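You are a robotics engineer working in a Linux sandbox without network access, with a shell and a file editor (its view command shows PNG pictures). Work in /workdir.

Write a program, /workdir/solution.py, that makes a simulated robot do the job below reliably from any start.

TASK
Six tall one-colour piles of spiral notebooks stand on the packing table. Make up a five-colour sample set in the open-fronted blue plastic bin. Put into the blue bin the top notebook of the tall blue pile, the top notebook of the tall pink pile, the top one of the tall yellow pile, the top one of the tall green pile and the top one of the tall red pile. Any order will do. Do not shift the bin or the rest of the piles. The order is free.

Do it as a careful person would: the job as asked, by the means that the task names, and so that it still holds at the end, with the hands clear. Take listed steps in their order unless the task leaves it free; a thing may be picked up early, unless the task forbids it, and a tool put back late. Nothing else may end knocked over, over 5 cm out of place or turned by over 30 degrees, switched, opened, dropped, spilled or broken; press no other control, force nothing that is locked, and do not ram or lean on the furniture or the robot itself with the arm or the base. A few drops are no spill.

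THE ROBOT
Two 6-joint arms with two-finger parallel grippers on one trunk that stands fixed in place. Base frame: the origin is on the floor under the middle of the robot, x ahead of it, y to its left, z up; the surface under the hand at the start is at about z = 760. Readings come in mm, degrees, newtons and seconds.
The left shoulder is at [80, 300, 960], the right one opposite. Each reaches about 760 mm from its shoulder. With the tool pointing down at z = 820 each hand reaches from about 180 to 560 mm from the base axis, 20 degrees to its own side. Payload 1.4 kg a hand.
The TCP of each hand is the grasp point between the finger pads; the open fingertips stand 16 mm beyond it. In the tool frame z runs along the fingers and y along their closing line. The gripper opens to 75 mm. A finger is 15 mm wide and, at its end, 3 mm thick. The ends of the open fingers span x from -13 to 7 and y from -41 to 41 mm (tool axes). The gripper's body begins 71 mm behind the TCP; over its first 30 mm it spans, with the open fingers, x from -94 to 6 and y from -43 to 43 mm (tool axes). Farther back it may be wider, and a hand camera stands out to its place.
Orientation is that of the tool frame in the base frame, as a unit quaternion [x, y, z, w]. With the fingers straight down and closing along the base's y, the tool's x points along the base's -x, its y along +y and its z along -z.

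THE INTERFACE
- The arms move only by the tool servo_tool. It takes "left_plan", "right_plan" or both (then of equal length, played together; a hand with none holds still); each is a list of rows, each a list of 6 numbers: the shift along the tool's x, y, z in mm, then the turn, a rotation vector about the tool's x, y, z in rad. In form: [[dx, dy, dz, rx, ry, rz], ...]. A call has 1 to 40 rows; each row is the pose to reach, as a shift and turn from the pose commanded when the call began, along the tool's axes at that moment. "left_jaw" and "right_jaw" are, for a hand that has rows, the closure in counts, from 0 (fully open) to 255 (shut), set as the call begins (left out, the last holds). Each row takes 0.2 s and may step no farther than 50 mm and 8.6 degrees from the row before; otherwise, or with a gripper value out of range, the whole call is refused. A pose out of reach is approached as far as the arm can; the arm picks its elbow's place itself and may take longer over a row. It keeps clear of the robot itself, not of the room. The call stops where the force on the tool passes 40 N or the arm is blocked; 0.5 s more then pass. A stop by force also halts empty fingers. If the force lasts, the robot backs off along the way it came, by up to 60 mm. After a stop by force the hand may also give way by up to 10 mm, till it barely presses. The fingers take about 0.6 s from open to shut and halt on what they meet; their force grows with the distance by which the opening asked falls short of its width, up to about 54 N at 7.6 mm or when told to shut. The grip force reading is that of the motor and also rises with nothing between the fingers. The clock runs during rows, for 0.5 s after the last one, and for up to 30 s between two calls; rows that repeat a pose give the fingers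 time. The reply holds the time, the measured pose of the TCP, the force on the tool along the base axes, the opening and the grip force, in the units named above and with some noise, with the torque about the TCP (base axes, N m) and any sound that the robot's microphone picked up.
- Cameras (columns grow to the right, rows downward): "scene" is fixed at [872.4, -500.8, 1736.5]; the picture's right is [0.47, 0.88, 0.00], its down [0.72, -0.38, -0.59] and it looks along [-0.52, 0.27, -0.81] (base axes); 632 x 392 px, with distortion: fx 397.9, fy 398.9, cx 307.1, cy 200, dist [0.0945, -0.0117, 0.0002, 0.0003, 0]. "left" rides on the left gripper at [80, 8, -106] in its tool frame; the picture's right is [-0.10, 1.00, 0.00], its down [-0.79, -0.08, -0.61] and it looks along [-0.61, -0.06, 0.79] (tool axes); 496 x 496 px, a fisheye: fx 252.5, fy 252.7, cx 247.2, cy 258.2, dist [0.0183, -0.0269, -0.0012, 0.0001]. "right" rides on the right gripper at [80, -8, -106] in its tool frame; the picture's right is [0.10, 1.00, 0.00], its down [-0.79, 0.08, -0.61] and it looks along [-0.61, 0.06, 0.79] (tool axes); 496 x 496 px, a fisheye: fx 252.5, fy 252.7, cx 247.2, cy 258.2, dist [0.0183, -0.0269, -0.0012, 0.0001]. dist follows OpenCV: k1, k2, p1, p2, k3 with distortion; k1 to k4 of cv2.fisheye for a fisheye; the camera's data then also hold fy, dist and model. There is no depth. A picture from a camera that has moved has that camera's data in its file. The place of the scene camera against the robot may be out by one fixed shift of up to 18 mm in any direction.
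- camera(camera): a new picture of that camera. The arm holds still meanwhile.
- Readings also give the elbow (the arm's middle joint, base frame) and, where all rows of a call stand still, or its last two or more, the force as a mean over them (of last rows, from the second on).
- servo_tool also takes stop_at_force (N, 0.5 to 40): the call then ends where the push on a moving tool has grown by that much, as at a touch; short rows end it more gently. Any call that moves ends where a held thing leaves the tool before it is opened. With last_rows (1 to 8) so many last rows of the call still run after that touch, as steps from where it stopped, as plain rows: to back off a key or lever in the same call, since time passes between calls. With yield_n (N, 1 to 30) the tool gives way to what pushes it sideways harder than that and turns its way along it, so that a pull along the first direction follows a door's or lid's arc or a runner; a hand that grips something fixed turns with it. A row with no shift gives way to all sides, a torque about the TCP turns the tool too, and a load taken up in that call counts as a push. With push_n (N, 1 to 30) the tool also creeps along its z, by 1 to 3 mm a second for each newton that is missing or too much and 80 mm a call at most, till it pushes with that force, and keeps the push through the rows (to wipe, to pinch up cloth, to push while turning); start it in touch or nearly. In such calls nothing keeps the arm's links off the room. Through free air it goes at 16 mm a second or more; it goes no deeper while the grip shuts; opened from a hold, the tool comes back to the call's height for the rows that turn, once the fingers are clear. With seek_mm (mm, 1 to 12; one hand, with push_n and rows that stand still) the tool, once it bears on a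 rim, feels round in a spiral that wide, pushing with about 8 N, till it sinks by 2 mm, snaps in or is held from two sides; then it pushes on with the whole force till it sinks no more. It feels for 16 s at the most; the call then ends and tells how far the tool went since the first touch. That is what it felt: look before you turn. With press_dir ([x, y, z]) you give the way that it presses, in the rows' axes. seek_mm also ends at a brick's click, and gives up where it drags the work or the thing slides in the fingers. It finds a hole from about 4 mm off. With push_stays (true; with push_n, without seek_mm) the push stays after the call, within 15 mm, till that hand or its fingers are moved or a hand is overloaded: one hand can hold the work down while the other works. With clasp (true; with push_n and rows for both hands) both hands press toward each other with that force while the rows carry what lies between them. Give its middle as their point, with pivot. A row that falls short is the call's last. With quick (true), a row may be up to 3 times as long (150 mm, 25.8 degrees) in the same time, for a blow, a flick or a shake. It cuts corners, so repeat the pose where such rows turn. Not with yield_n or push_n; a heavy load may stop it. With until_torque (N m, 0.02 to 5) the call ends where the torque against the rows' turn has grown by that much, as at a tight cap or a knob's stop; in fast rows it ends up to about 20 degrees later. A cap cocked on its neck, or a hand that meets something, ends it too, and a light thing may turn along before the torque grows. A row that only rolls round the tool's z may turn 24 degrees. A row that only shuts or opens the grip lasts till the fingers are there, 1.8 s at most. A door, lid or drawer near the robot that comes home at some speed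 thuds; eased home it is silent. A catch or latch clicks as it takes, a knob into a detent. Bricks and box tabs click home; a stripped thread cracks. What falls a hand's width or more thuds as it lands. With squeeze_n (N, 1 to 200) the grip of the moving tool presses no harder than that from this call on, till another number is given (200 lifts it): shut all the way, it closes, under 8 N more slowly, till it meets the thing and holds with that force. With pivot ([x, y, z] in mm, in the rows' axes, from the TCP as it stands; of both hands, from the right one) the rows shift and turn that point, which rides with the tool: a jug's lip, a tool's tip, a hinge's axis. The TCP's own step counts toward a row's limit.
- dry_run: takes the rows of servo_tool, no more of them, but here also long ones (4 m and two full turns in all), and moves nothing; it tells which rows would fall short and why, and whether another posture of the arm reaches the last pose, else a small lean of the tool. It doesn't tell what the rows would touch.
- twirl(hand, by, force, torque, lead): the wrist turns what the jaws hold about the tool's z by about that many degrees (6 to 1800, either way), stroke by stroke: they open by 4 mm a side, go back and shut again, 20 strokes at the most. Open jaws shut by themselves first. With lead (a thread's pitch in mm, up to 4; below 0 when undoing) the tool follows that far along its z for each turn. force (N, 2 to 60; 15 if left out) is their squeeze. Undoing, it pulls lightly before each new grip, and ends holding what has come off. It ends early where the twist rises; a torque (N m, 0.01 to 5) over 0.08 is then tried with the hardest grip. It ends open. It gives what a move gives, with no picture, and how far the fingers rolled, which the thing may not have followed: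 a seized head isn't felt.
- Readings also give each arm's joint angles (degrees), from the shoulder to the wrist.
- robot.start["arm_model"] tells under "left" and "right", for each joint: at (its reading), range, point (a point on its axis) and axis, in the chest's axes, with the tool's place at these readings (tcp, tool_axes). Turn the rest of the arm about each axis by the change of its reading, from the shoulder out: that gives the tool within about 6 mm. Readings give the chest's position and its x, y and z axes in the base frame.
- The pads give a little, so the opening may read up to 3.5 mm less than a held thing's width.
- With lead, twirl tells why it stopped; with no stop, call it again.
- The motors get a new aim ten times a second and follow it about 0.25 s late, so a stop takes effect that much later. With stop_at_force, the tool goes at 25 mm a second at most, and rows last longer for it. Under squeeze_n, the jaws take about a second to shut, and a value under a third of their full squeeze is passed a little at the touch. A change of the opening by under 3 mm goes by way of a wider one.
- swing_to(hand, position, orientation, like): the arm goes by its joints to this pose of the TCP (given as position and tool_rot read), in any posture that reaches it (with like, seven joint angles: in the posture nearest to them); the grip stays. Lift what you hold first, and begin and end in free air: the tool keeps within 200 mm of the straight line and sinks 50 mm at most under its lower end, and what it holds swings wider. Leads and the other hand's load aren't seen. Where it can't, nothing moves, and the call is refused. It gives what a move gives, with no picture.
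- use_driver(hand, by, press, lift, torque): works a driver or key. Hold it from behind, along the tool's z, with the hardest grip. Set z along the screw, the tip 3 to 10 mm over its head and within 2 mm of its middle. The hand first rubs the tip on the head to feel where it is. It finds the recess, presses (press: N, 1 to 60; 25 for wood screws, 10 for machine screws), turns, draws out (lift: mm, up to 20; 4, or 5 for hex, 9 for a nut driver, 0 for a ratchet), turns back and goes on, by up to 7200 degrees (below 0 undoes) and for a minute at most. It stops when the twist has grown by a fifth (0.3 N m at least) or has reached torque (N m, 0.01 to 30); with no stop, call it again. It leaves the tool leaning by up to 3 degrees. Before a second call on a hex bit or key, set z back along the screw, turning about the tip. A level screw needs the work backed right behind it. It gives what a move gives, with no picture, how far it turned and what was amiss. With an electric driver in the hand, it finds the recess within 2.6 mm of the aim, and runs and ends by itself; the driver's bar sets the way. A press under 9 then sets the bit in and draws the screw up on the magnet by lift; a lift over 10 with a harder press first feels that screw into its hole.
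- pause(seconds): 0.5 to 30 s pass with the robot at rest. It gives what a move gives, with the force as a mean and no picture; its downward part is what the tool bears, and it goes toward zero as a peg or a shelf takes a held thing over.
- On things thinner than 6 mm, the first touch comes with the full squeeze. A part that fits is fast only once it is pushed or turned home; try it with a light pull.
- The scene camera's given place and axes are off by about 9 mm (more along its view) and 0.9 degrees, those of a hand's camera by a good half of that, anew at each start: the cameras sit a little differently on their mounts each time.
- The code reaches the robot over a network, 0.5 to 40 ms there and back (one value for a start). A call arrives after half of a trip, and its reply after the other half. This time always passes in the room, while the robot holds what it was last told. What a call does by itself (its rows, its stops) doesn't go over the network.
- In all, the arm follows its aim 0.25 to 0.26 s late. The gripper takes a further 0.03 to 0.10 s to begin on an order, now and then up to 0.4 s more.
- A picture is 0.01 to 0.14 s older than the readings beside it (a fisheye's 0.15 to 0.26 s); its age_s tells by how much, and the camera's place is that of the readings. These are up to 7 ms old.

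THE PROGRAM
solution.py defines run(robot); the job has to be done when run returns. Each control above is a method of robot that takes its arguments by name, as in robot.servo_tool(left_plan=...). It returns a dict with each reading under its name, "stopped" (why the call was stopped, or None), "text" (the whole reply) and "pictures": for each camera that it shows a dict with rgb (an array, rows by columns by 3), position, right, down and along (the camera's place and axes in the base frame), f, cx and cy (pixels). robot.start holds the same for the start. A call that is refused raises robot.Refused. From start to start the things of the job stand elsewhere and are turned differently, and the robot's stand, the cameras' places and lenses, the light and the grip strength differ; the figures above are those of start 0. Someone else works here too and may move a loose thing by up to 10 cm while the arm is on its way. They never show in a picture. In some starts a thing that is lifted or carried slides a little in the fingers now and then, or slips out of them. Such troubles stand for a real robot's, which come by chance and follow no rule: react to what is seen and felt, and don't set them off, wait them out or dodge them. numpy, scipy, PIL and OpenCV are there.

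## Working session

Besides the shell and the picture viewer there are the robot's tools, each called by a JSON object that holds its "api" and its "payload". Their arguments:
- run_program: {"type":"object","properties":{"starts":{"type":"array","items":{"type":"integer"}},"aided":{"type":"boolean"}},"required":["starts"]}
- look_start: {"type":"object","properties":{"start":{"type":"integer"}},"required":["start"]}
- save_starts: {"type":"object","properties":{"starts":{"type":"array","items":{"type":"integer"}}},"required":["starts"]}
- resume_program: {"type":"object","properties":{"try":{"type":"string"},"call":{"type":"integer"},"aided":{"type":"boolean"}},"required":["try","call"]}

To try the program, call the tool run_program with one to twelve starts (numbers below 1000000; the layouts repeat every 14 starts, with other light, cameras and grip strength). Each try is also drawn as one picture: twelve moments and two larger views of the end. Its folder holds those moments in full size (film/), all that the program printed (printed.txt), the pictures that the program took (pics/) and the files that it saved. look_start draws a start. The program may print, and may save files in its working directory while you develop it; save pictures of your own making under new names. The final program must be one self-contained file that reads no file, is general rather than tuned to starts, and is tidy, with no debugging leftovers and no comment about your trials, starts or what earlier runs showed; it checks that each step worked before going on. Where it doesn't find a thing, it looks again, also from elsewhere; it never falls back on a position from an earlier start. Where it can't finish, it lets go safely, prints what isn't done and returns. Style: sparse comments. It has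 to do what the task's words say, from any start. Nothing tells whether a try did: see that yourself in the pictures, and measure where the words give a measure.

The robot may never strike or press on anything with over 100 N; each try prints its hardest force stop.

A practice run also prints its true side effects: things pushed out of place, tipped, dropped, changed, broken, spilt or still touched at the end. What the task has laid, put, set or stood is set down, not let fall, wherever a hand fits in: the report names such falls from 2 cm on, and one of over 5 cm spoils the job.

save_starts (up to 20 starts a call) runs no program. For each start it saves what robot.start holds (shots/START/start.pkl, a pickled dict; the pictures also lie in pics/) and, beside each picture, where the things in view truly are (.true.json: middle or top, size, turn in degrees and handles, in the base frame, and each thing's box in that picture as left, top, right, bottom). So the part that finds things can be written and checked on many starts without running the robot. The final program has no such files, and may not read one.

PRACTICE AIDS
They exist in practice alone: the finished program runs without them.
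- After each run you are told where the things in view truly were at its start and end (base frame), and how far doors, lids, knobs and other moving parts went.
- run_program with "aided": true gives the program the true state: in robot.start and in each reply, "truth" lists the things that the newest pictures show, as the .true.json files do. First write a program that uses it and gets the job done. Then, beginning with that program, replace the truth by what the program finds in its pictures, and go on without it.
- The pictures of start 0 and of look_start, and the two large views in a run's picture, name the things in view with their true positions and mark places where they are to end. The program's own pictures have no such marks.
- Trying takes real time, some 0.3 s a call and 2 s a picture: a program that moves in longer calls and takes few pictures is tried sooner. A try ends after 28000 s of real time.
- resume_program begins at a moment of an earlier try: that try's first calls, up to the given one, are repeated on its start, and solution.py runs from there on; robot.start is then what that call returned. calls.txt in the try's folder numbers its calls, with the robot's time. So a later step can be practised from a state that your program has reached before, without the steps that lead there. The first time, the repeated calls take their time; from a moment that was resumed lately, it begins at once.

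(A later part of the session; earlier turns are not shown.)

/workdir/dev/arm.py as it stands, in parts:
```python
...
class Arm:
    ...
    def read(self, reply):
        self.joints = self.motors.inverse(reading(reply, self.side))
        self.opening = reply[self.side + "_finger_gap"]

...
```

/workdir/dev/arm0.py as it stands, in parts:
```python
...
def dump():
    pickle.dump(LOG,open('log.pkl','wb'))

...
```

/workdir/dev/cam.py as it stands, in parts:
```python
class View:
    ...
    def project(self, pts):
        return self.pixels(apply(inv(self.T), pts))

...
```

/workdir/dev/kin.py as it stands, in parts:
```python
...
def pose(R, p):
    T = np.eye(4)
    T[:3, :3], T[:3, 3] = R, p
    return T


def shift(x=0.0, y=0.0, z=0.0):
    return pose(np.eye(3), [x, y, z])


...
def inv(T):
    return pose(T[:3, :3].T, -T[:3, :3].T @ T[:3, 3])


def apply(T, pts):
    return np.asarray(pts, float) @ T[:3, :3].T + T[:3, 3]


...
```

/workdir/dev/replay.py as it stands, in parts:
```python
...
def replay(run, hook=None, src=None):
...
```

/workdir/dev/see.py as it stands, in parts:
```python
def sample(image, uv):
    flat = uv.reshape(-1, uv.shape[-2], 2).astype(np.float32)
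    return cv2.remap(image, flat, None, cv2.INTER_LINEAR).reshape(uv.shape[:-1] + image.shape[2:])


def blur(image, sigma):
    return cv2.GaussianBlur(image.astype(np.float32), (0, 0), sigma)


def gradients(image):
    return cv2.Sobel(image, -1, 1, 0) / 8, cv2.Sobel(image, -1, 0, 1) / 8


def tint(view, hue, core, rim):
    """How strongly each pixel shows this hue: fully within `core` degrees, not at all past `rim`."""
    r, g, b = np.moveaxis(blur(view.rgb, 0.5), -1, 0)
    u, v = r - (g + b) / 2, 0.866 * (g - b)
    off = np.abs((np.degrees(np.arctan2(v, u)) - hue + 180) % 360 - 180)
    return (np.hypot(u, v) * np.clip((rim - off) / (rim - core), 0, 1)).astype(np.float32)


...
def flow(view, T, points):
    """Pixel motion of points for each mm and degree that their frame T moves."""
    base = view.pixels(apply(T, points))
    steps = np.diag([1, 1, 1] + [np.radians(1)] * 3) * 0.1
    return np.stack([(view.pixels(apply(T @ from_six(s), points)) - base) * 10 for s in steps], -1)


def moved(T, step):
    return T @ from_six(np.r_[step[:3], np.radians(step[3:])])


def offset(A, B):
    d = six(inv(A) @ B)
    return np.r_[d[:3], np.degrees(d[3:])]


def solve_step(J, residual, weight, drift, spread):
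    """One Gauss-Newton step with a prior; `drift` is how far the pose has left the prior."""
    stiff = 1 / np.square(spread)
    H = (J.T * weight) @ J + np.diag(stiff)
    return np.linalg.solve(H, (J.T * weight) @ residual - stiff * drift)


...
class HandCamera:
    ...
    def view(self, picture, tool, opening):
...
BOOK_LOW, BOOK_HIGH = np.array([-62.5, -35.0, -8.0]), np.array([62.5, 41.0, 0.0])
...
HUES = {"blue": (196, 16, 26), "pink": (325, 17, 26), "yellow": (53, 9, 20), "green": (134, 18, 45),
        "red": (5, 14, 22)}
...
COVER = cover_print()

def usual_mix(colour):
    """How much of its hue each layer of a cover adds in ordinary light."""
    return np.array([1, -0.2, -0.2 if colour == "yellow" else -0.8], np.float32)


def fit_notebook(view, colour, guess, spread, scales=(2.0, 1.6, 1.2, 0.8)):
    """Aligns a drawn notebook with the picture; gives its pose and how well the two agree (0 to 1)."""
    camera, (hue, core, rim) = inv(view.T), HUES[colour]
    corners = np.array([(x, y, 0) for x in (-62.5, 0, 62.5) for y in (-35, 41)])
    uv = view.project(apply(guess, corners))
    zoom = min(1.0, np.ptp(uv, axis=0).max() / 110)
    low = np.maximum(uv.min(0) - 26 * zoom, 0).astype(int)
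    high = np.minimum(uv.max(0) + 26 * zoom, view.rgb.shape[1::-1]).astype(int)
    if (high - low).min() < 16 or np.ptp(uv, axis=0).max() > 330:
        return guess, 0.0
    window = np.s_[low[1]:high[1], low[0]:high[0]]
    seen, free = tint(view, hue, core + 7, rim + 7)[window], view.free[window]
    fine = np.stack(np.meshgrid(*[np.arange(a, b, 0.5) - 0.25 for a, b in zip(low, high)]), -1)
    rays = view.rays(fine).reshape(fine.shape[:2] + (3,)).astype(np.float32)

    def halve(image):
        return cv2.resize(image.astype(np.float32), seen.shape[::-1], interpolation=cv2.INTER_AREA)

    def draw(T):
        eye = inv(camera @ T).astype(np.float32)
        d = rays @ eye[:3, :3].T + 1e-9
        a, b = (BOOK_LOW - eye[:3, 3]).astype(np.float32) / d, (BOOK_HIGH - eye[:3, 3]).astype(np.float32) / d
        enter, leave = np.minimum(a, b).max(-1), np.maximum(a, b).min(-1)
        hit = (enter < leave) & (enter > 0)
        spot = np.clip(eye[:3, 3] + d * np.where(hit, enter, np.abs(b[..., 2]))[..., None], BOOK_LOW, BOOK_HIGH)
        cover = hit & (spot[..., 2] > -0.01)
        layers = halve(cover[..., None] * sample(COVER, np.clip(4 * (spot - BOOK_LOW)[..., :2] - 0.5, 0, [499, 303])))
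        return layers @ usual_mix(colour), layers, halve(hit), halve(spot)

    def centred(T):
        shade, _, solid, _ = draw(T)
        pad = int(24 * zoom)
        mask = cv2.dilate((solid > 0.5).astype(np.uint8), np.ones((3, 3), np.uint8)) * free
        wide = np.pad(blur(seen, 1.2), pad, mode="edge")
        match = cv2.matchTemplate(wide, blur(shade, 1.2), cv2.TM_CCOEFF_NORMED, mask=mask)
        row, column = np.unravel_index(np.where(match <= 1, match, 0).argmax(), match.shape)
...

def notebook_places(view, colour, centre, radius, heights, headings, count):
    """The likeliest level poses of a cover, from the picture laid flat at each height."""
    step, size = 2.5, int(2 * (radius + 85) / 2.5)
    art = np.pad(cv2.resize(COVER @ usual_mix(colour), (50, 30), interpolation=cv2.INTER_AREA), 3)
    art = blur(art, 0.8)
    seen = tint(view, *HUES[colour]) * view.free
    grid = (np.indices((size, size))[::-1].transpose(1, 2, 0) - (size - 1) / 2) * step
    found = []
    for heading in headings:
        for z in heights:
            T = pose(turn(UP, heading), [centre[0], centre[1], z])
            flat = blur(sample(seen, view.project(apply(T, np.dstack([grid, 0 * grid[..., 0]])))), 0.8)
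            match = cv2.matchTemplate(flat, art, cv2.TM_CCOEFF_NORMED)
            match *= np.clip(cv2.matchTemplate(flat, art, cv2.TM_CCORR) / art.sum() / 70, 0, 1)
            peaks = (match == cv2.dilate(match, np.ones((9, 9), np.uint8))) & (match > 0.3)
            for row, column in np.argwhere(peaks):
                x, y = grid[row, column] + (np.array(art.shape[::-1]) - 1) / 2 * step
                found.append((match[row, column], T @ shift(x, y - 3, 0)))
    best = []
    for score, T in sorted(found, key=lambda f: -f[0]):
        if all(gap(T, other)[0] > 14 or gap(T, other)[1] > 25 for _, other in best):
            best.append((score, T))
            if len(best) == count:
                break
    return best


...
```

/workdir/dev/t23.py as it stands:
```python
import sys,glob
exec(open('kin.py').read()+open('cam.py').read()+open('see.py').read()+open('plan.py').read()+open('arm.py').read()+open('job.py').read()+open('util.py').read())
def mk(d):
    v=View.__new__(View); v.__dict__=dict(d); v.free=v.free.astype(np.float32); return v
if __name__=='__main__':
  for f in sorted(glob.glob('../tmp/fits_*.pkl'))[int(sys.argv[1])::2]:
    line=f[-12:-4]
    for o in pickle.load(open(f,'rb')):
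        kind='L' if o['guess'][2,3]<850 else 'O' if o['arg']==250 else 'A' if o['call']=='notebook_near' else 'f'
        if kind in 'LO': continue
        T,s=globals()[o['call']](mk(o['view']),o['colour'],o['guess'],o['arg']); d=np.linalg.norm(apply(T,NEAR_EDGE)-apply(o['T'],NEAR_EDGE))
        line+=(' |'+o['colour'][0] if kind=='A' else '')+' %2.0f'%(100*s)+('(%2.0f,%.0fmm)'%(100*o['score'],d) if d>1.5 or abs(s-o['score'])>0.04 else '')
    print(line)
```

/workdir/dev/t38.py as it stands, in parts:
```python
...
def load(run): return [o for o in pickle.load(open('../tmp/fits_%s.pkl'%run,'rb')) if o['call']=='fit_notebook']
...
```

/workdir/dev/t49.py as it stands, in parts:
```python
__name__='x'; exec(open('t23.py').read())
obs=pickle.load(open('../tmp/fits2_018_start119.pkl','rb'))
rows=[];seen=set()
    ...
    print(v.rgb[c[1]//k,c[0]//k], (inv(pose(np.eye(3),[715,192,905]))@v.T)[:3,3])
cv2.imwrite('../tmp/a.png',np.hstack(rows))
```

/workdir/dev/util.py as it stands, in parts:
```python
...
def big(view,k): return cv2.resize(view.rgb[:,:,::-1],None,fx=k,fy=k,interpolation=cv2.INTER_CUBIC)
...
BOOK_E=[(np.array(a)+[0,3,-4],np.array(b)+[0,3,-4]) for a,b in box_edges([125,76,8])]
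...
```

View /workdir/tmp/a.png

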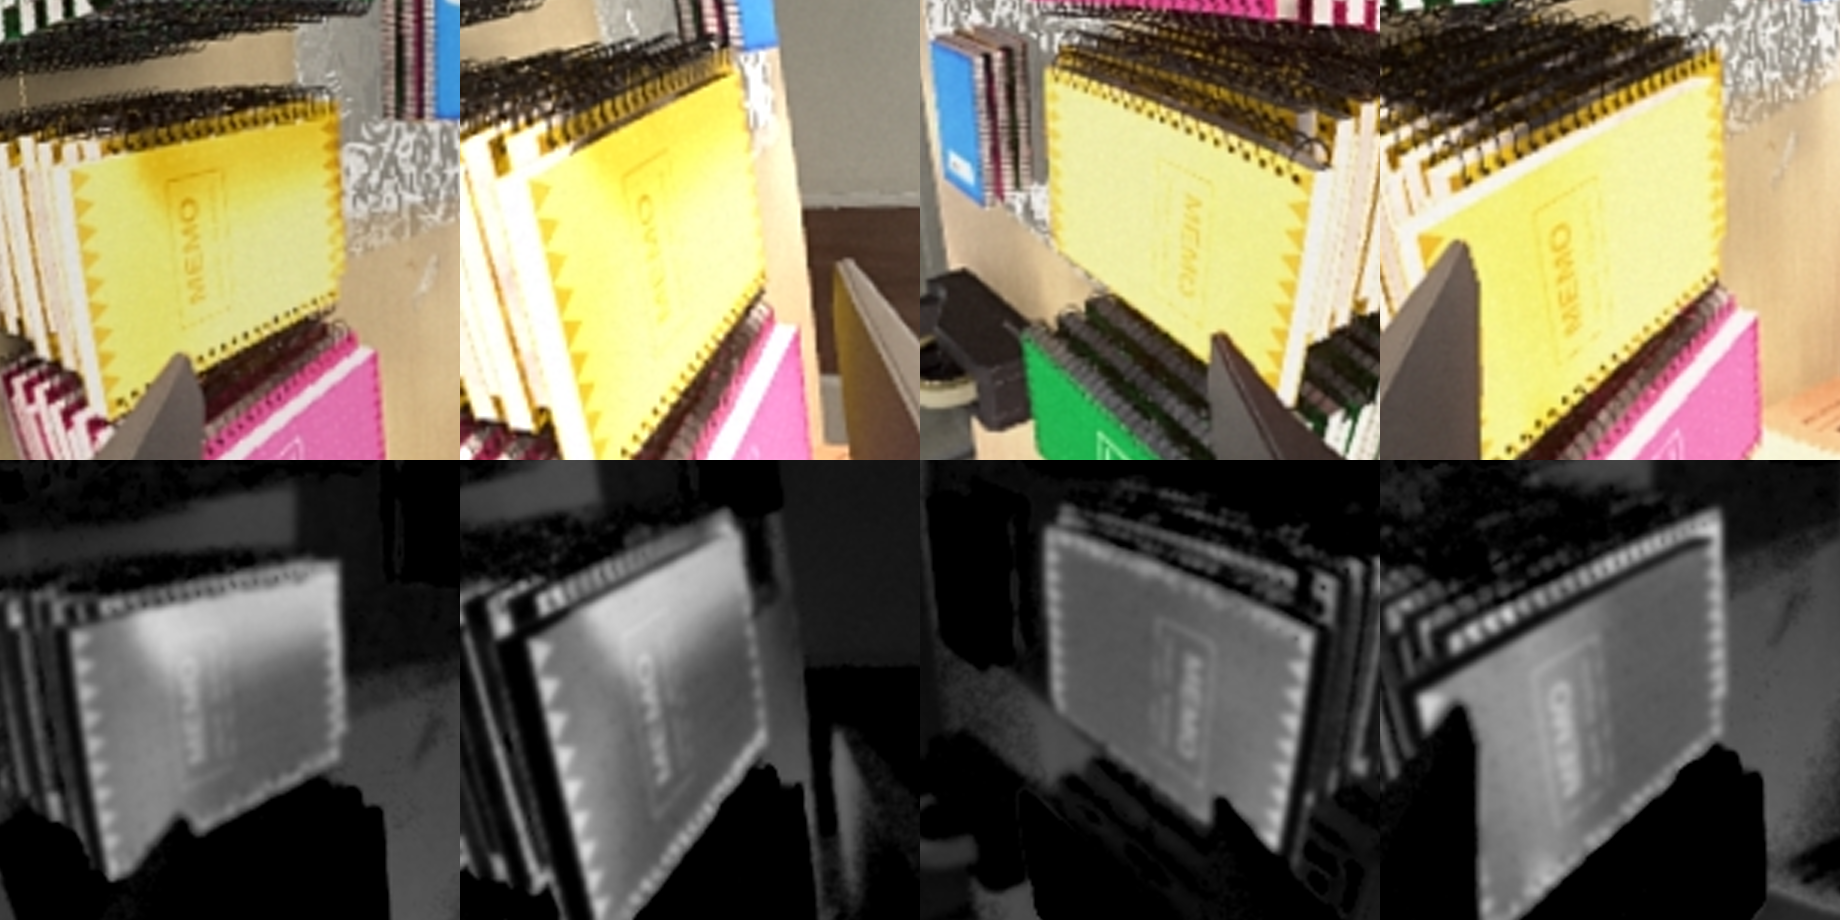

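```bash
cd /workdir/dev; cat > t50.py <<'E'
__name__='x'; exec(open('t23.py').read())
obs=pickle.load(open('../tmp/fits2_018_start119.pkl','rb'))
seen=set(); ims=[]
for o in obs:
    if o['colour']!='yellow' or o['i'] not in (70,72,132,135) or o['i'] in seen: continue
    seen.add(o['i'])
    v=mk(o['view']); guess=pose(np.eye(3),[712,189,909])
    x,y,z=guess[:3,3]
    places=notebook_places(v,'yellow',(x,y),60,z+np.array([-28,-14,0,14,28]),[-10,0,10],3)
    for s,T0 in places+[(0,guess)]:
        T,sc=fit_notebook(v,'yellow',T0,[30,30,30,5,5,10])
        print(o['i'],'%.2f'%s,T0[:3,3],'->','%.2f'%sc,T[:3,3],offset(pose(np.eye(3),[0,0,0]),T)[3:])
        im=big(v,2); draw(im,v,T0,BOOK_E,(255,0,0),2); draw(im,v,T,BOOK_E,(0,0,255),2)
        c=(v.project(guess[:3,3])*2).astype(int); c=np.clip(c,160,992-160)
        im=im[c[1]-160:c[1]+160,c[0]-160:c[0]+160].copy(); cv2.putText(im,'%d %.2f'%(o['i'],sc),(5,15),0,0.5,(0,255,0)); ims.append(im)
while len(ims)%4: ims.append(ims[0]*0)
cv2.imwrite('../tmp/a.png',np.vstack([np.hstack(ims[i:i+4]) for i in range(0,len(ims),4)]))
E
python3 t50.py
```

```text
70 0.78 [697.  193.5 923. ] -> 0.50 [700.  190.6 919.7] [ 1.4 -0.9  0.5]
70 0.74 [679.5 196.  937. ] -> 0.52 [699.9 190.8 919.8] [ 1.2 -0.9  0.3]
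70 0.68 [744.5 191.  895. ] -> 0.60 [713.5 187.6 894.3] [5.  6.7 3.5]
70 0.00 [712. 189. 909.] -> 0.47 [699.8 190.7 919.9] [ 1.9 -0.8  0.8]
72 0.72 [672.  203.5 923. ] -> 0.55 [694.4 196.3 911.7] [-0.4 -1.  -1.3]
72 0.61 [694.5 193.5 909. ] -> 0.65 [700.5 191.8 908.3] [ 2.4 -1.6  2.5]
72 0.60 [737.  188.5 881. ] -> 0.79 [718.  181.4 884.5] [-1.   8.8 -2.6]
72 0.00 [712. 189. 909.] -> 0.62 [722.3 190.4 883.6] [-0.   7.1 -1. ]
132 0.75 [692.  168.5 923. ] -> 0.82 [706.5 179.2 911.8] [ 0.2 -2.4 -1.2]
132 0.69 [729.5 191.  881. ] -> 0.82 [737.1 199.5 869.1] [3.4 5.4 1.9]
132 0.63 [722.  178.5 909. ] -> 0.81 [702.2 183.2 906. ] [4.5 6.9 3.1]
132 0.00 [712. 189. 909.] -> 0.85 [707.2 181.2 908.7] [ 1.9 -0.2  0.1]
135 0.78 [702. 201. 923.] -> 0.50 [710.6 194.1 914.7] [-3.7 -0.7 -0.7]
135 0.72 [719.5 181.  909. ] -> 0.48 [753.6 165.9 851.8] [-3.8 10.8 -5.1]
135 0.65 [689.5 211.  937. ] -> 0.50 [702.4 195.7 916.7] [-2.9 -2.1 -0. ]
135 0.00 [712. 189. 909.] -> 0.80 [709.2 180.5 904.5] [-1.  -0.5 -1. ]
```

View /workdir/tmp/a.png

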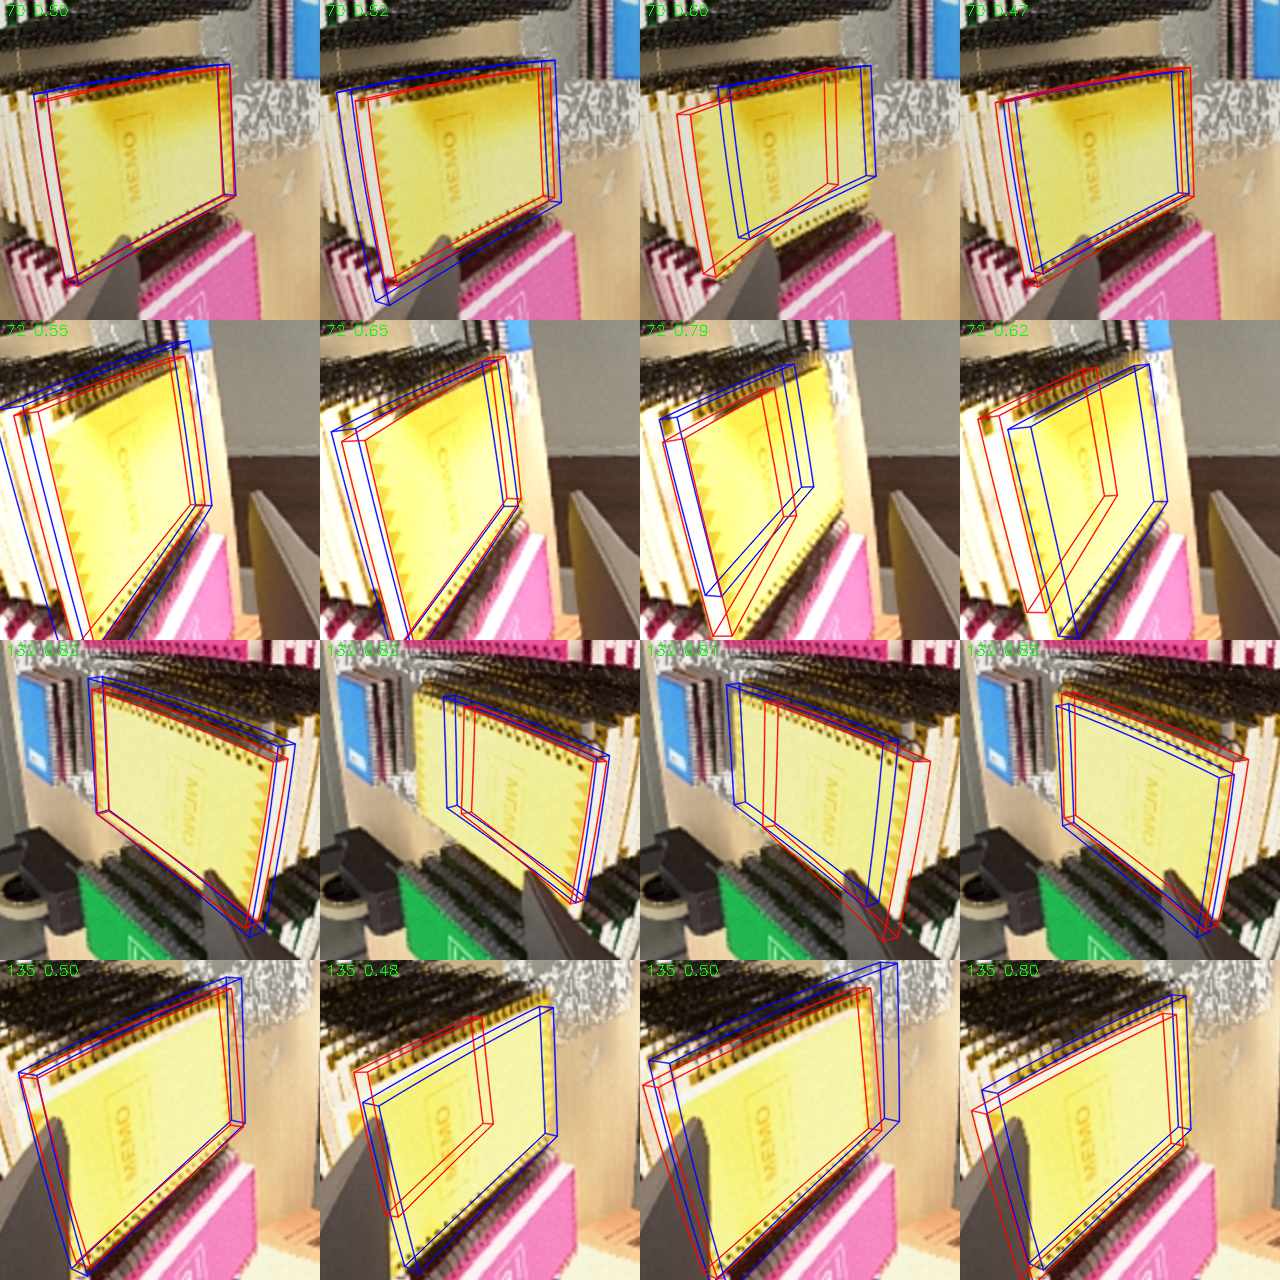

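```bash
cd /workdir/dev; ls -la ../tmp/fits_* | head -40; df -h /workdir | tail -1; cat > t51.py <<'E'
import pickle,glob,sys
import numpy as np
from replay import replay
for d in sorted(glob.glob('/workdir/runs/%s'%sys.argv[1]))[int(sys.argv[2])::2]:
    run=d.split('/')[-1]; obs=[]; depth=[0]
    L0=pickle.load(open(d+'/log.pkl','rb'))
    def hook(G,r):
        for name in ('notebook_near','fit_notebook'):
            def wrap(f,name):
                def g(view,c,guess,*a):
                    depth[0]+=1
                    T,sc=f(view,c,guess,*a)
                    depth[0]-=1
                    if depth[0]==0:
                        v=dict(view.__dict__); v['free']=v['free']>0.5
                        obs.append(dict(i=r.i,view=v,colour=c,guess=guess.copy(),T=T,score=sc,call=name,arg=a[0],truth=L0[r.i][1].get('truth'),truth0=L0[0][1].get('truth')))
                    return T,sc
                return g
            G[name]=wrap(G[name],name)
    replay(run,hook)
    pickle.dump(obs,open('/workdir/tmp/set_%s.pkl'%run,'wb')); print(run,len(obs),flush=True)
E
(python3 t51.py '01[38]_*' 0 > ../tmp/o0.txt 2>&1 & python3 t51.py '01[38]_*' 1 > ../tmp/o1.txt 2>&1; wait); grep -h _start ../tmp/o0.txt ../tmp/o1.txt | tr '\n' ' '
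```

```text
-rw-r--r-- 1 agent agent 13788973 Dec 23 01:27 ../tmp/fits_009_start7.pkl
-rw-r--r-- 1 agent agent   985125 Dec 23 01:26 ../tmp/fits_010_start10.pkl
-rw-r--r-- 1 agent agent 24623013 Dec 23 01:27 ../tmp/fits_010_start12.pkl
-rw-r--r-- 1 agent agent  7879613 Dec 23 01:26 ../tmp/fits_010_start13.pkl
-rw-r--r-- 1 agent agent 24623012 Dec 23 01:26 ../tmp/fits_010_start2.pkl
-rw-r--r-- 1 agent agent 24623012 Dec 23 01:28 ../tmp/fits_010_start5.pkl
-rw-r--r-- 1 agent agent 24623012 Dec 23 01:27 ../tmp/fits_010_start6.pkl
-rw-r--r-- 1 agent agent 27579705 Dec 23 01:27 ../tmp/fits_010_start8.pkl
-rw-r--r-- 1 agent agent 24623012 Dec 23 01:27 ../tmp/fits_010_start9.pkl
/dev/vda        252G  4.8G   77G   6% /
013_start101 20 013_start104 28 013_start106 22 013_start108 22 013_start111 21 013_start113 20 018_start115 24 018_start118 23 018_start120 20 018_start122 0 018_start125 21 018_start127 24 013_start103 20 013_start105 20 013_start107 25 013_start110 20 013_start112 22 013_start114 21 018_start117 20 018_start119 30 018_start121 20 018_start124 20 018_start126 20 018_start128 21 
```

```bash
cd /workdir/dev; cat > t52.py <<'E'
__name__='x'; exec(open('t23.py').read())
acc={c:[] for c in HUES}
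g=np.dstack(list(np.meshgrid(np.arange(-70,70,0.25)+0.125,np.arange(-45,48,0.25)+0.125))+[np.zeros((372,560))])
for f in sorted(glob.glob('../tmp/set_*.pkl')):
    for o in pickle.load(open(f,'rb')):
        if o['score']<0.8 or o['call']!='fit_notebook': continue
        v=mk(o['view']); uv=v.project(apply(o['T'],g))
        acc[o['colour']].append((sample(v.rgb.astype(np.float32),uv),sample(v.free,uv)))
rows=[]
for c in HUES:
    m=sum(a*w[...,None] for a,w in acc[c])/np.maximum(sum(w for a,w in acc[c]),1e-3)[...,None]
    print(c,len(acc[c]),m[150:220,400:450].mean((0,1)))
    L=np.log(m.mean(-1)+20); h=L-blur(L,20)
    rows.append(np.hstack([m[...,::-1],np.dstack([128+300*h]*3)]))
art=np.zeros((372,560,3),np.float32); art[40:344,30:530]=COVER*255
rows.append(np.hstack([art,art]))
im=np.clip(np.hstack([np.vstack(rows[:3]),np.vstack(rows[3:])]),0,255).astype(np.uint8)
cv2.imwrite('../tmp/a.png',cv2.resize(im,None,fx=0.8,fy=0.8,interpolation=cv2.INTER_AREA))
E
python3 t52.py
```

```text
blue 66 [ 72.  166.4 243.8]
pink 69 [245.6  94.7 171. ]
yellow 75 [246.2 232.7  80.4]
green 65 [ 60.5 165.8  90.4]
red 72 [244.6  76.8  86.4]
```

View /workdir/tmp/a.png

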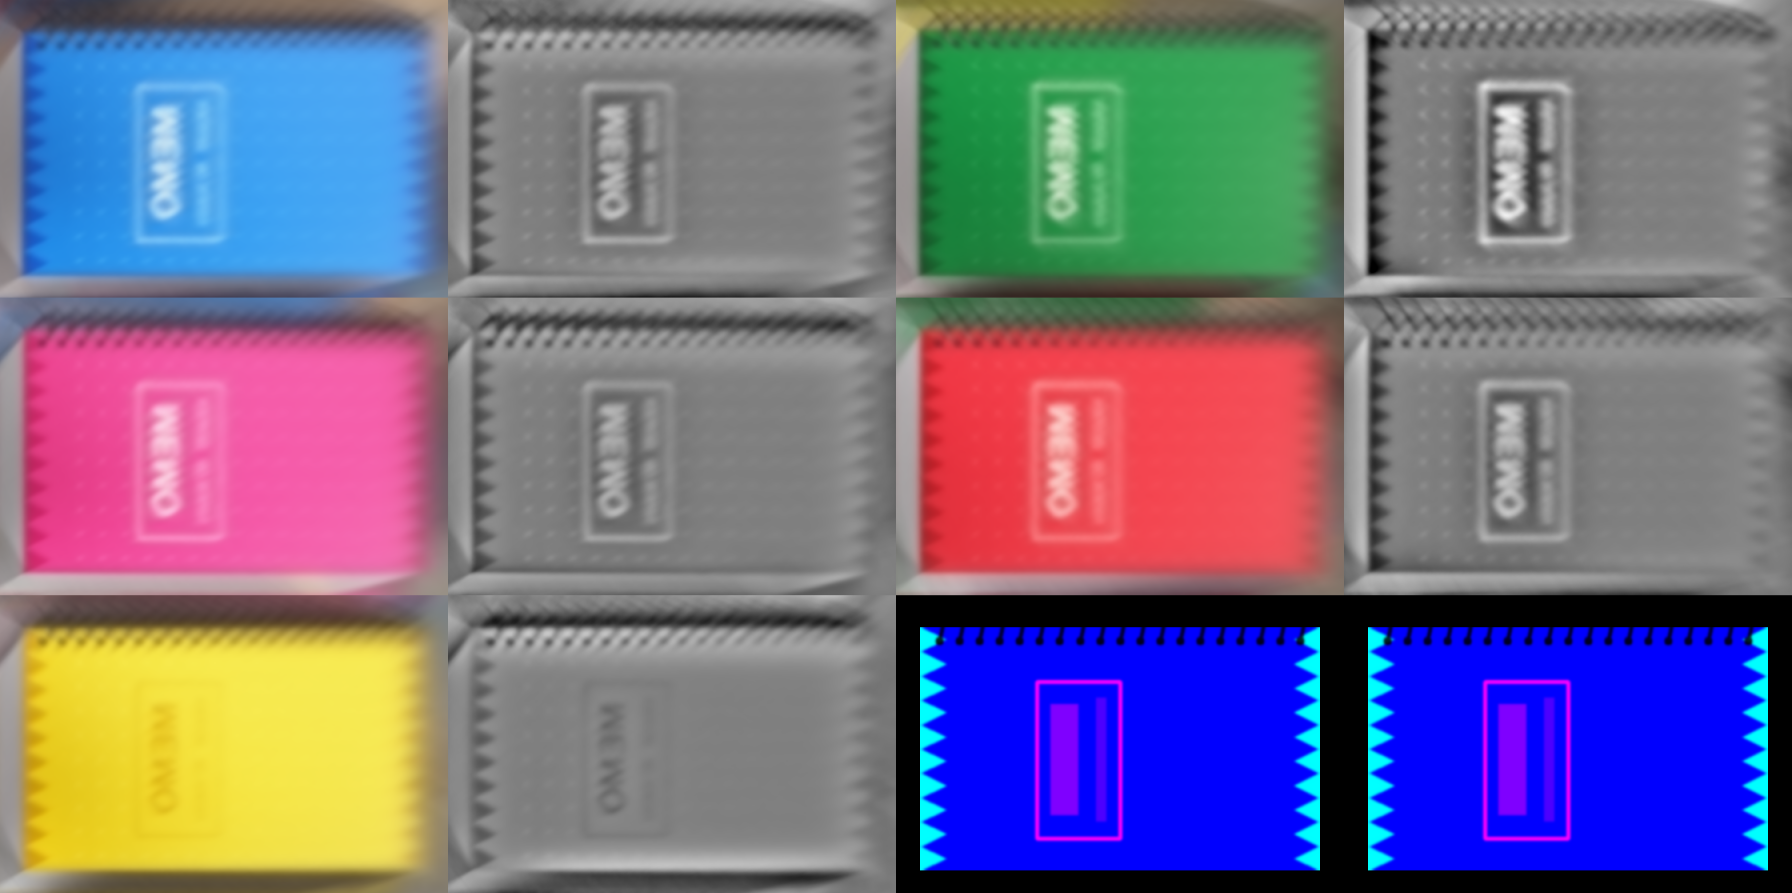

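```bash
cd /workdir/dev; cp see.py seeE.py; python3 - <<'E'
s=open('see.py').read()
a=s.index('def usual_mix'); b=s.index('def notebook_places')
new='''def usual_mix(colour):
    """How much of its hue each layer of a cover adds in ordinary light."""
    return np.array([1, -0.2, -0.2 if colour == "yellow" else -0.8], np.float32)


def ink_mix(colour):
    """How much brighter than the card each layer is; unlike the hue, this keeps its sign in glare."""
    return np.array([0, -1.0, -0.8] if colour == "yellow" else [0, -0.5, 1.0], np.float32)


def masked_blur(image, mask, sigma):
    return blur(image * mask, sigma) / np.maximum(blur(mask, sigma), 1e-3)


def fit_notebook(view, colour, guess, spread, scales=(2.0, 1.6, 1.2, 0.8)):
    """Aligns a drawn notebook with the picture; gives its pose and how well the two agree (0 to 1)."""
    camera, (hue, core, rim) = inv(view.T), HUES[colour]
    corners = np.array([(x, y, 0) for x in (-62.5, 0, 62.5) for y in (-35, 41)])
    uv = view.project(apply(guess, corners))
    zoom = min(1.0, np.ptp(uv, axis=0).max() / 110)
    low = np.maximum(uv.min(0) - 26 * zoom, 0).astype(int)
    high = np.minimum(uv.max(0) + 26 * zoom, view.rgb.shape[1::-1]).astype(int)
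    if (high - low).min() < 16 or np.ptp(uv, axis=0).max() > 330:
        return guess, 0.0
    window = np.s_[low[1]:high[1], low[0]:high[0]]
    seen, free = tint(view, hue, core + 7, rim + 7)[window], view.free[window]
    bright = np.log(view.rgb[window].mean(-1) + 20)
    fine = np.stack(np.meshgrid(*[np.arange(a, b, 0.5) - 0.25 for a, b in zip(low, high)]), -1)
    rays = view.rays(fine).reshape(fine.shape[:2] + (3,)).astype(np.float32)

    def halve(image):
        return cv2.resize(image.astype(np.float32), seen.shape[::-1], interpolation=cv2.INTER_AREA)

    def draw(T):
        eye = inv(camera @ T).astype(np.float32)
        d = rays @ eye[:3, :3].T + 1e-9
        a, b = (BOOK_LOW - eye[:3, 3]).astype(np.float32) / d, (BOOK_HIGH - eye[:3, 3]).astype(np.float32) / d
        enter, leave = np.minimum(a, b).max(-1), np.maximum(a, b).min(-1)
        hit = (enter < leave) & (enter > 0)
        spot = np.clip(eye[:3, 3] + d * np.where(hit, enter, np.abs(b[..., 2]))[..., None], BOOK_LOW, BOOK_HIGH)
        cover = hit & (spot[..., 2] > -0.01)
        layers = halve(cover[..., None] * sample(COVER, np.clip(4 * (spot - BOOK_LOW)[..., :2] - 0.5, 0, [499, 303])))
        return layers @ usual_mix(colour), layers, halve(hit), halve(spot)

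    def centred(T):
        shade, _, solid, _ = draw(T)
        pad = int(24 * zoom)
        mask = cv2.dilate((solid > 0.5).astype(np.uint8), np.ones((3, 3), np.uint8)) * free
        wide = np.pad(blur(seen, 1.2), pad, mode="edge")
        match = cv2.matchTemplate(wide, blur(shade, 1.2), cv2.TM_CCOEFF_NORMED, mask=mask)
        row, column = np.unravel_index(np.where(match <= 1, match, 0).argmax(), match.shape)
        J = flow(view, camera @ T, corners)[..., :3].mean(0)
        return T @ shift(*np.linalg.pinv(J) @ [column - pad, row - pad])

    def equations(target, model, use, gain, tolerance):
        error = (target - model)[use] / gain
        slope = np.stack([g[use] for g in gradients(model.astype(np.float32))], 1) / gain
        J = -np.einsum("ni,nij->nj", slope, flow(view, camera @ T, spot[use]))
        return J, error, 1 / (1 + (error / tolerance) ** 2) / (0.3 * sigma) ** 2

    T, score = centred(guess), 0.0
    past_spiral = (inv(guess) @ view.T)[1, 3] < -35
    for scale in scales:
        sigma = max(0.7, scale * zoom)
        target = blur(seen, np.sqrt(sigma ** 2 - 0.4))
        for _ in range(4):
            shade, layers, solid, spot = draw(T)
            distance = cv2.distanceTransform((solid < 0.5).astype(np.uint8), cv2.DIST_L2, 3)
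            use = (distance < 1 + sigma) & (free > 0.5)
            inner = blur((layers[..., 0] > 0.95) * (spot[..., 1] > -26) * free, 1.2) > 0.9
            if inner.sum() < 100:
                return T, 0.0
            outside = (distance > 1.5 * sigma) * free
            behind = np.minimum(masked_blur(seen, outside, 2 * sigma), np.median(seen[shade > 0.5])) * (1 - solid)
            u, v = spot[..., 0] / 60, spot[..., 1] / 40
            wired = past_spiral * layers[..., 0] * np.clip((-29.5 - spot[..., 1]) / 1.5, 0, 1)
            light = [shade, solid, layers[..., 1], layers[..., 2], shade * u, shade * v]
            if scale < 1.5:
                light += [shade * u * u, shade * u * v, shade * v * v, wired, wired * u]
            light = [blur(k, sigma) for k in light]
            A, rest = np.stack([k[use] for k in light], 1), (target - blur(behind, sigma))[use]
            damping = np.diag(np.r_[1e-3, len(A) * np.array([0.02, 0.004, 0.001]), np.ones(len(light) - 4)])
            gain = np.linalg.solve(A.T @ A + damping, A.T @ rest)
            if gain[0] < 12:
                return T, 0.0
            model = sum(g * k for g, k in zip(gain, light)) + blur(behind, sigma)
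            ink, drawn = (masked_blur(k, inner, sigma) - masked_blur(k, inner, 3 * sigma)
                          for k in (bright, blur(layers @ ink_mix(colour), 0.6)))
            contrast = ink[inner].std() / max(drawn[inner].std(), 1e-6)
            both = zip(equations(target, model, use, gain[0], 0.35 if scale > 1.5 else 0.15),
                       equations(ink, contrast * drawn, inner, contrast / INKW, 0.25 * INKW))
            T = moved(T, 1.3 * solve_step(*map(np.concatenate, both), offset(guess, T), spread))
        detail = [(k - blur(k, 4 * sigma))[use] for k in (target, model)]
        outline, printed = np.corrcoef(*detail)[0, 1], np.corrcoef(ink[inner], drawn[inner])[0, 1]
        score = (outline + printed) / 2 * min(1.0, 1.3 * (solid * free).sum() / solid.sum())
    DBG[:] = outline, printed
    return T, float(score)


INKW = 1.5
DBG = [0, 0]


'''
open('see.py','w').write(s[:a]+new+s[b:])
E
sed -i "s/print(o\['i'\],'%.2f'%s,T0\[:3,3\],'->','%.2f'%sc,/print(o['i'],'%.2f'%s,T0[:3,3],'->','%.2f (%.2f %.2f)'%(sc,*DBG),/" t50.py; python3 t50.py
```

```text
70 0.78 [697.  193.5 923. ] -> 0.29 (0.44 0.13) [702.2 189.8 917.7] [ 2.4 -1.8  1.6]
70 0.74 [679.5 196.  937. ] -> 0.14 (0.28 -0.01) [696.2 190.7 920.5] [ 1.1 -4.6  2.3]
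70 0.68 [744.5 191.  895. ] -> 0.37 (0.58 0.16) [724.7 188.5 894.5] [10.1 -6.5  6.2]
70 0.00 [712. 189. 909.] -> 0.31 (0.48 0.13) [720.7 189.5 899.9] [ 4.3 -7.6  2.9]
72 0.72 [672.  203.5 923. ] -> 0.29 (0.52 0.05) [692.5 197.2 912.6] [ 0.7 -0.7  0.3]
72 0.61 [694.5 193.5 909. ] -> 0.83 (0.81 0.84) [705.1 189.  906.2] [ 0.8 -2.6  0.7]
72 0.60 [737.  188.5 881. ] -> 0.51 (0.73 0.29) [727.1 182.7 885. ] [1.2 2.9 0.8]
72 0.00 [712. 189. 909.] -> 0.05 (0.11 -0.00) [711.6 192.1 892.4] [ 3.  -2.1  1. ]
132 0.75 [692.  168.5 923. ] -> 0.81 (0.85 0.78) [709.5 180.5 909.1] [ 0.  -3.  -1.5]
132 0.69 [729.5 191.  881. ] -> 0.52 (0.78 0.26) [724.7 184.9 896.5] [-3.5 -7.4 -4.6]
132 0.63 [722.  178.5 909. ] -> 0.84 (0.86 0.82) [710.2 181.8 907.2] [ 1.2 -1.9 -0.8]
132 0.00 [712. 189. 909.] -> 0.81 (0.85 0.78) [709.5 180.6 909.1] [ 0.  -3.  -1.5]
135 0.78 [702. 201. 923.] -> 0.23 (0.41 0.04) [705.1 196.8 918.6] [-2.7 -4.9  1.9]
135 0.72 [719.5 181.  909. ] -> 0.20 (0.40 0.01) [721.3 188.4 894.5] [ 5.7 -4.   2. ]
135 0.65 [689.5 211.  937. ] -> 0.23 (0.41 0.05) [699.  199.6 922.8] [ 0.5 -4.5  1.3]
135 0.00 [712. 189. 909.] -> 0.73 (0.81 0.65) [706.9 183.  908. ] [ 0.9 -2.8  0.3]
```

```bash
cd /workdir/dev; python3 - <<'E'
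s=open('see.py').read()
a=s.index('    def centred(T):'); b=s.index('    def equations')
new='''    def centred(T):
        shade, layers, solid, spot = draw(T)
        pad, match = int(24 * zoom), 0
        whole = cv2.dilate((solid > 0.5).astype(np.uint8), np.ones((3, 3), np.uint8)) * free
        label = (layers[..., 0] > 0.95) * (np.abs(spot[..., :2] - [-13, 6]) < [19, 29]).all(-1) * free
        for image, drawn, mask, share in ((seen, shade, whole, 1), (bright, layers @ ink_mix(colour), label, LABW)):
            wide = np.pad(blur(image, 1.2), pad, mode="edge")
            alike = cv2.matchTemplate(wide, blur(drawn, 1.2), cv2.TM_CCOEFF_NORMED, mask=mask)
            match = match + share * np.where(np.abs(alike) <= 1, alike, 0)
        row, column = np.unravel_index(match.argmax(), match.shape)
        J = flow(view, camera @ T, corners)[..., :3].mean(0)
        return T @ shift(*np.linalg.pinv(J) @ [column - pad, row - pad])

'''
s=s[:a]+new+s[b:]
s=s.replace('INKW = 1.5\n','INKW = 1.5\nLABW = 1.0\n')
open('see.py','w').write(s)
E
python3 t50.py
```

```text
70 0.78 [697.  193.5 923. ] -> 0.13 (0.27 -0.01) [697.7 190.3 919.3] [ 0.6 -5.   2.5]
70 0.74 [679.5 196.  937. ] -> 0.11 (0.25 -0.03) [692.9 191.  922.9] [ 4.  -4.   2.8]
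70 0.68 [744.5 191.  895. ] -> 0.30 (0.54 0.07) [730.8 188.6 888.1] [10.9 -7.9  6.6]
70 0.00 [712. 189. 909.] -> 0.70 (0.76 0.64) [711.4 185.4 908.4] [ 1.9 -4.1  0.9]
72 0.72 [672.  203.5 923. ] -> 0.13 (0.16 0.11) [659.9 192.4 910.5] [ 3.3 -2.3 -0.2]
72 0.61 [694.5 193.5 909. ] -> 0.08 (0.07 0.10) [674.6 188.2 897.1] [ 5.9 -1.7  6. ]
72 0.60 [737.  188.5 881. ] -> 0.10 (0.11 0.08) [735.3 175.7 858.9] [  8.8 -10.   12.6]
72 0.00 [712. 189. 909.] -> 0.06 (0.14 -0.01) [724.6 190.4 884.2] [ 1.7 -2.6  0.9]
132 0.75 [692.  168.5 923. ] -> 0.81 (0.85 0.78) [709.5 180.5 909.1] [ 0.  -3.  -1.5]
132 0.69 [729.5 191.  881. ] -> 0.83 (0.84 0.82) [710.2 181.5 907.6] [ 0.8 -2.3 -1.1]
132 0.63 [722.  178.5 909. ] -> 0.81 (0.85 0.78) [709.5 180.5 909.1] [-0.  -3.  -1.5]
132 0.00 [712. 189. 909.] -> 0.81 (0.85 0.78) [709.5 180.5 909.1] [ 0.  -3.  -1.5]
135 0.78 [702. 201. 923.] -> 0.22 (0.43 0.02) [692.4 198.4 921.1] [-0.2 -6.7  3.4]
135 0.72 [719.5 181.  909. ] -> 0.73 (0.81 0.65) [706.9 183.  908. ] [ 0.9 -2.8  0.3]
135 0.65 [689.5 211.  937. ] -> 0.21 (0.40 0.02) [691.3 198.5 921.3] [ 0.  -7.   3.7]
135 0.00 [712. 189. 909.] -> 0.73 (0.81 0.65) [706.9 183.  908. ] [ 0.9 -2.8  0.3]
```

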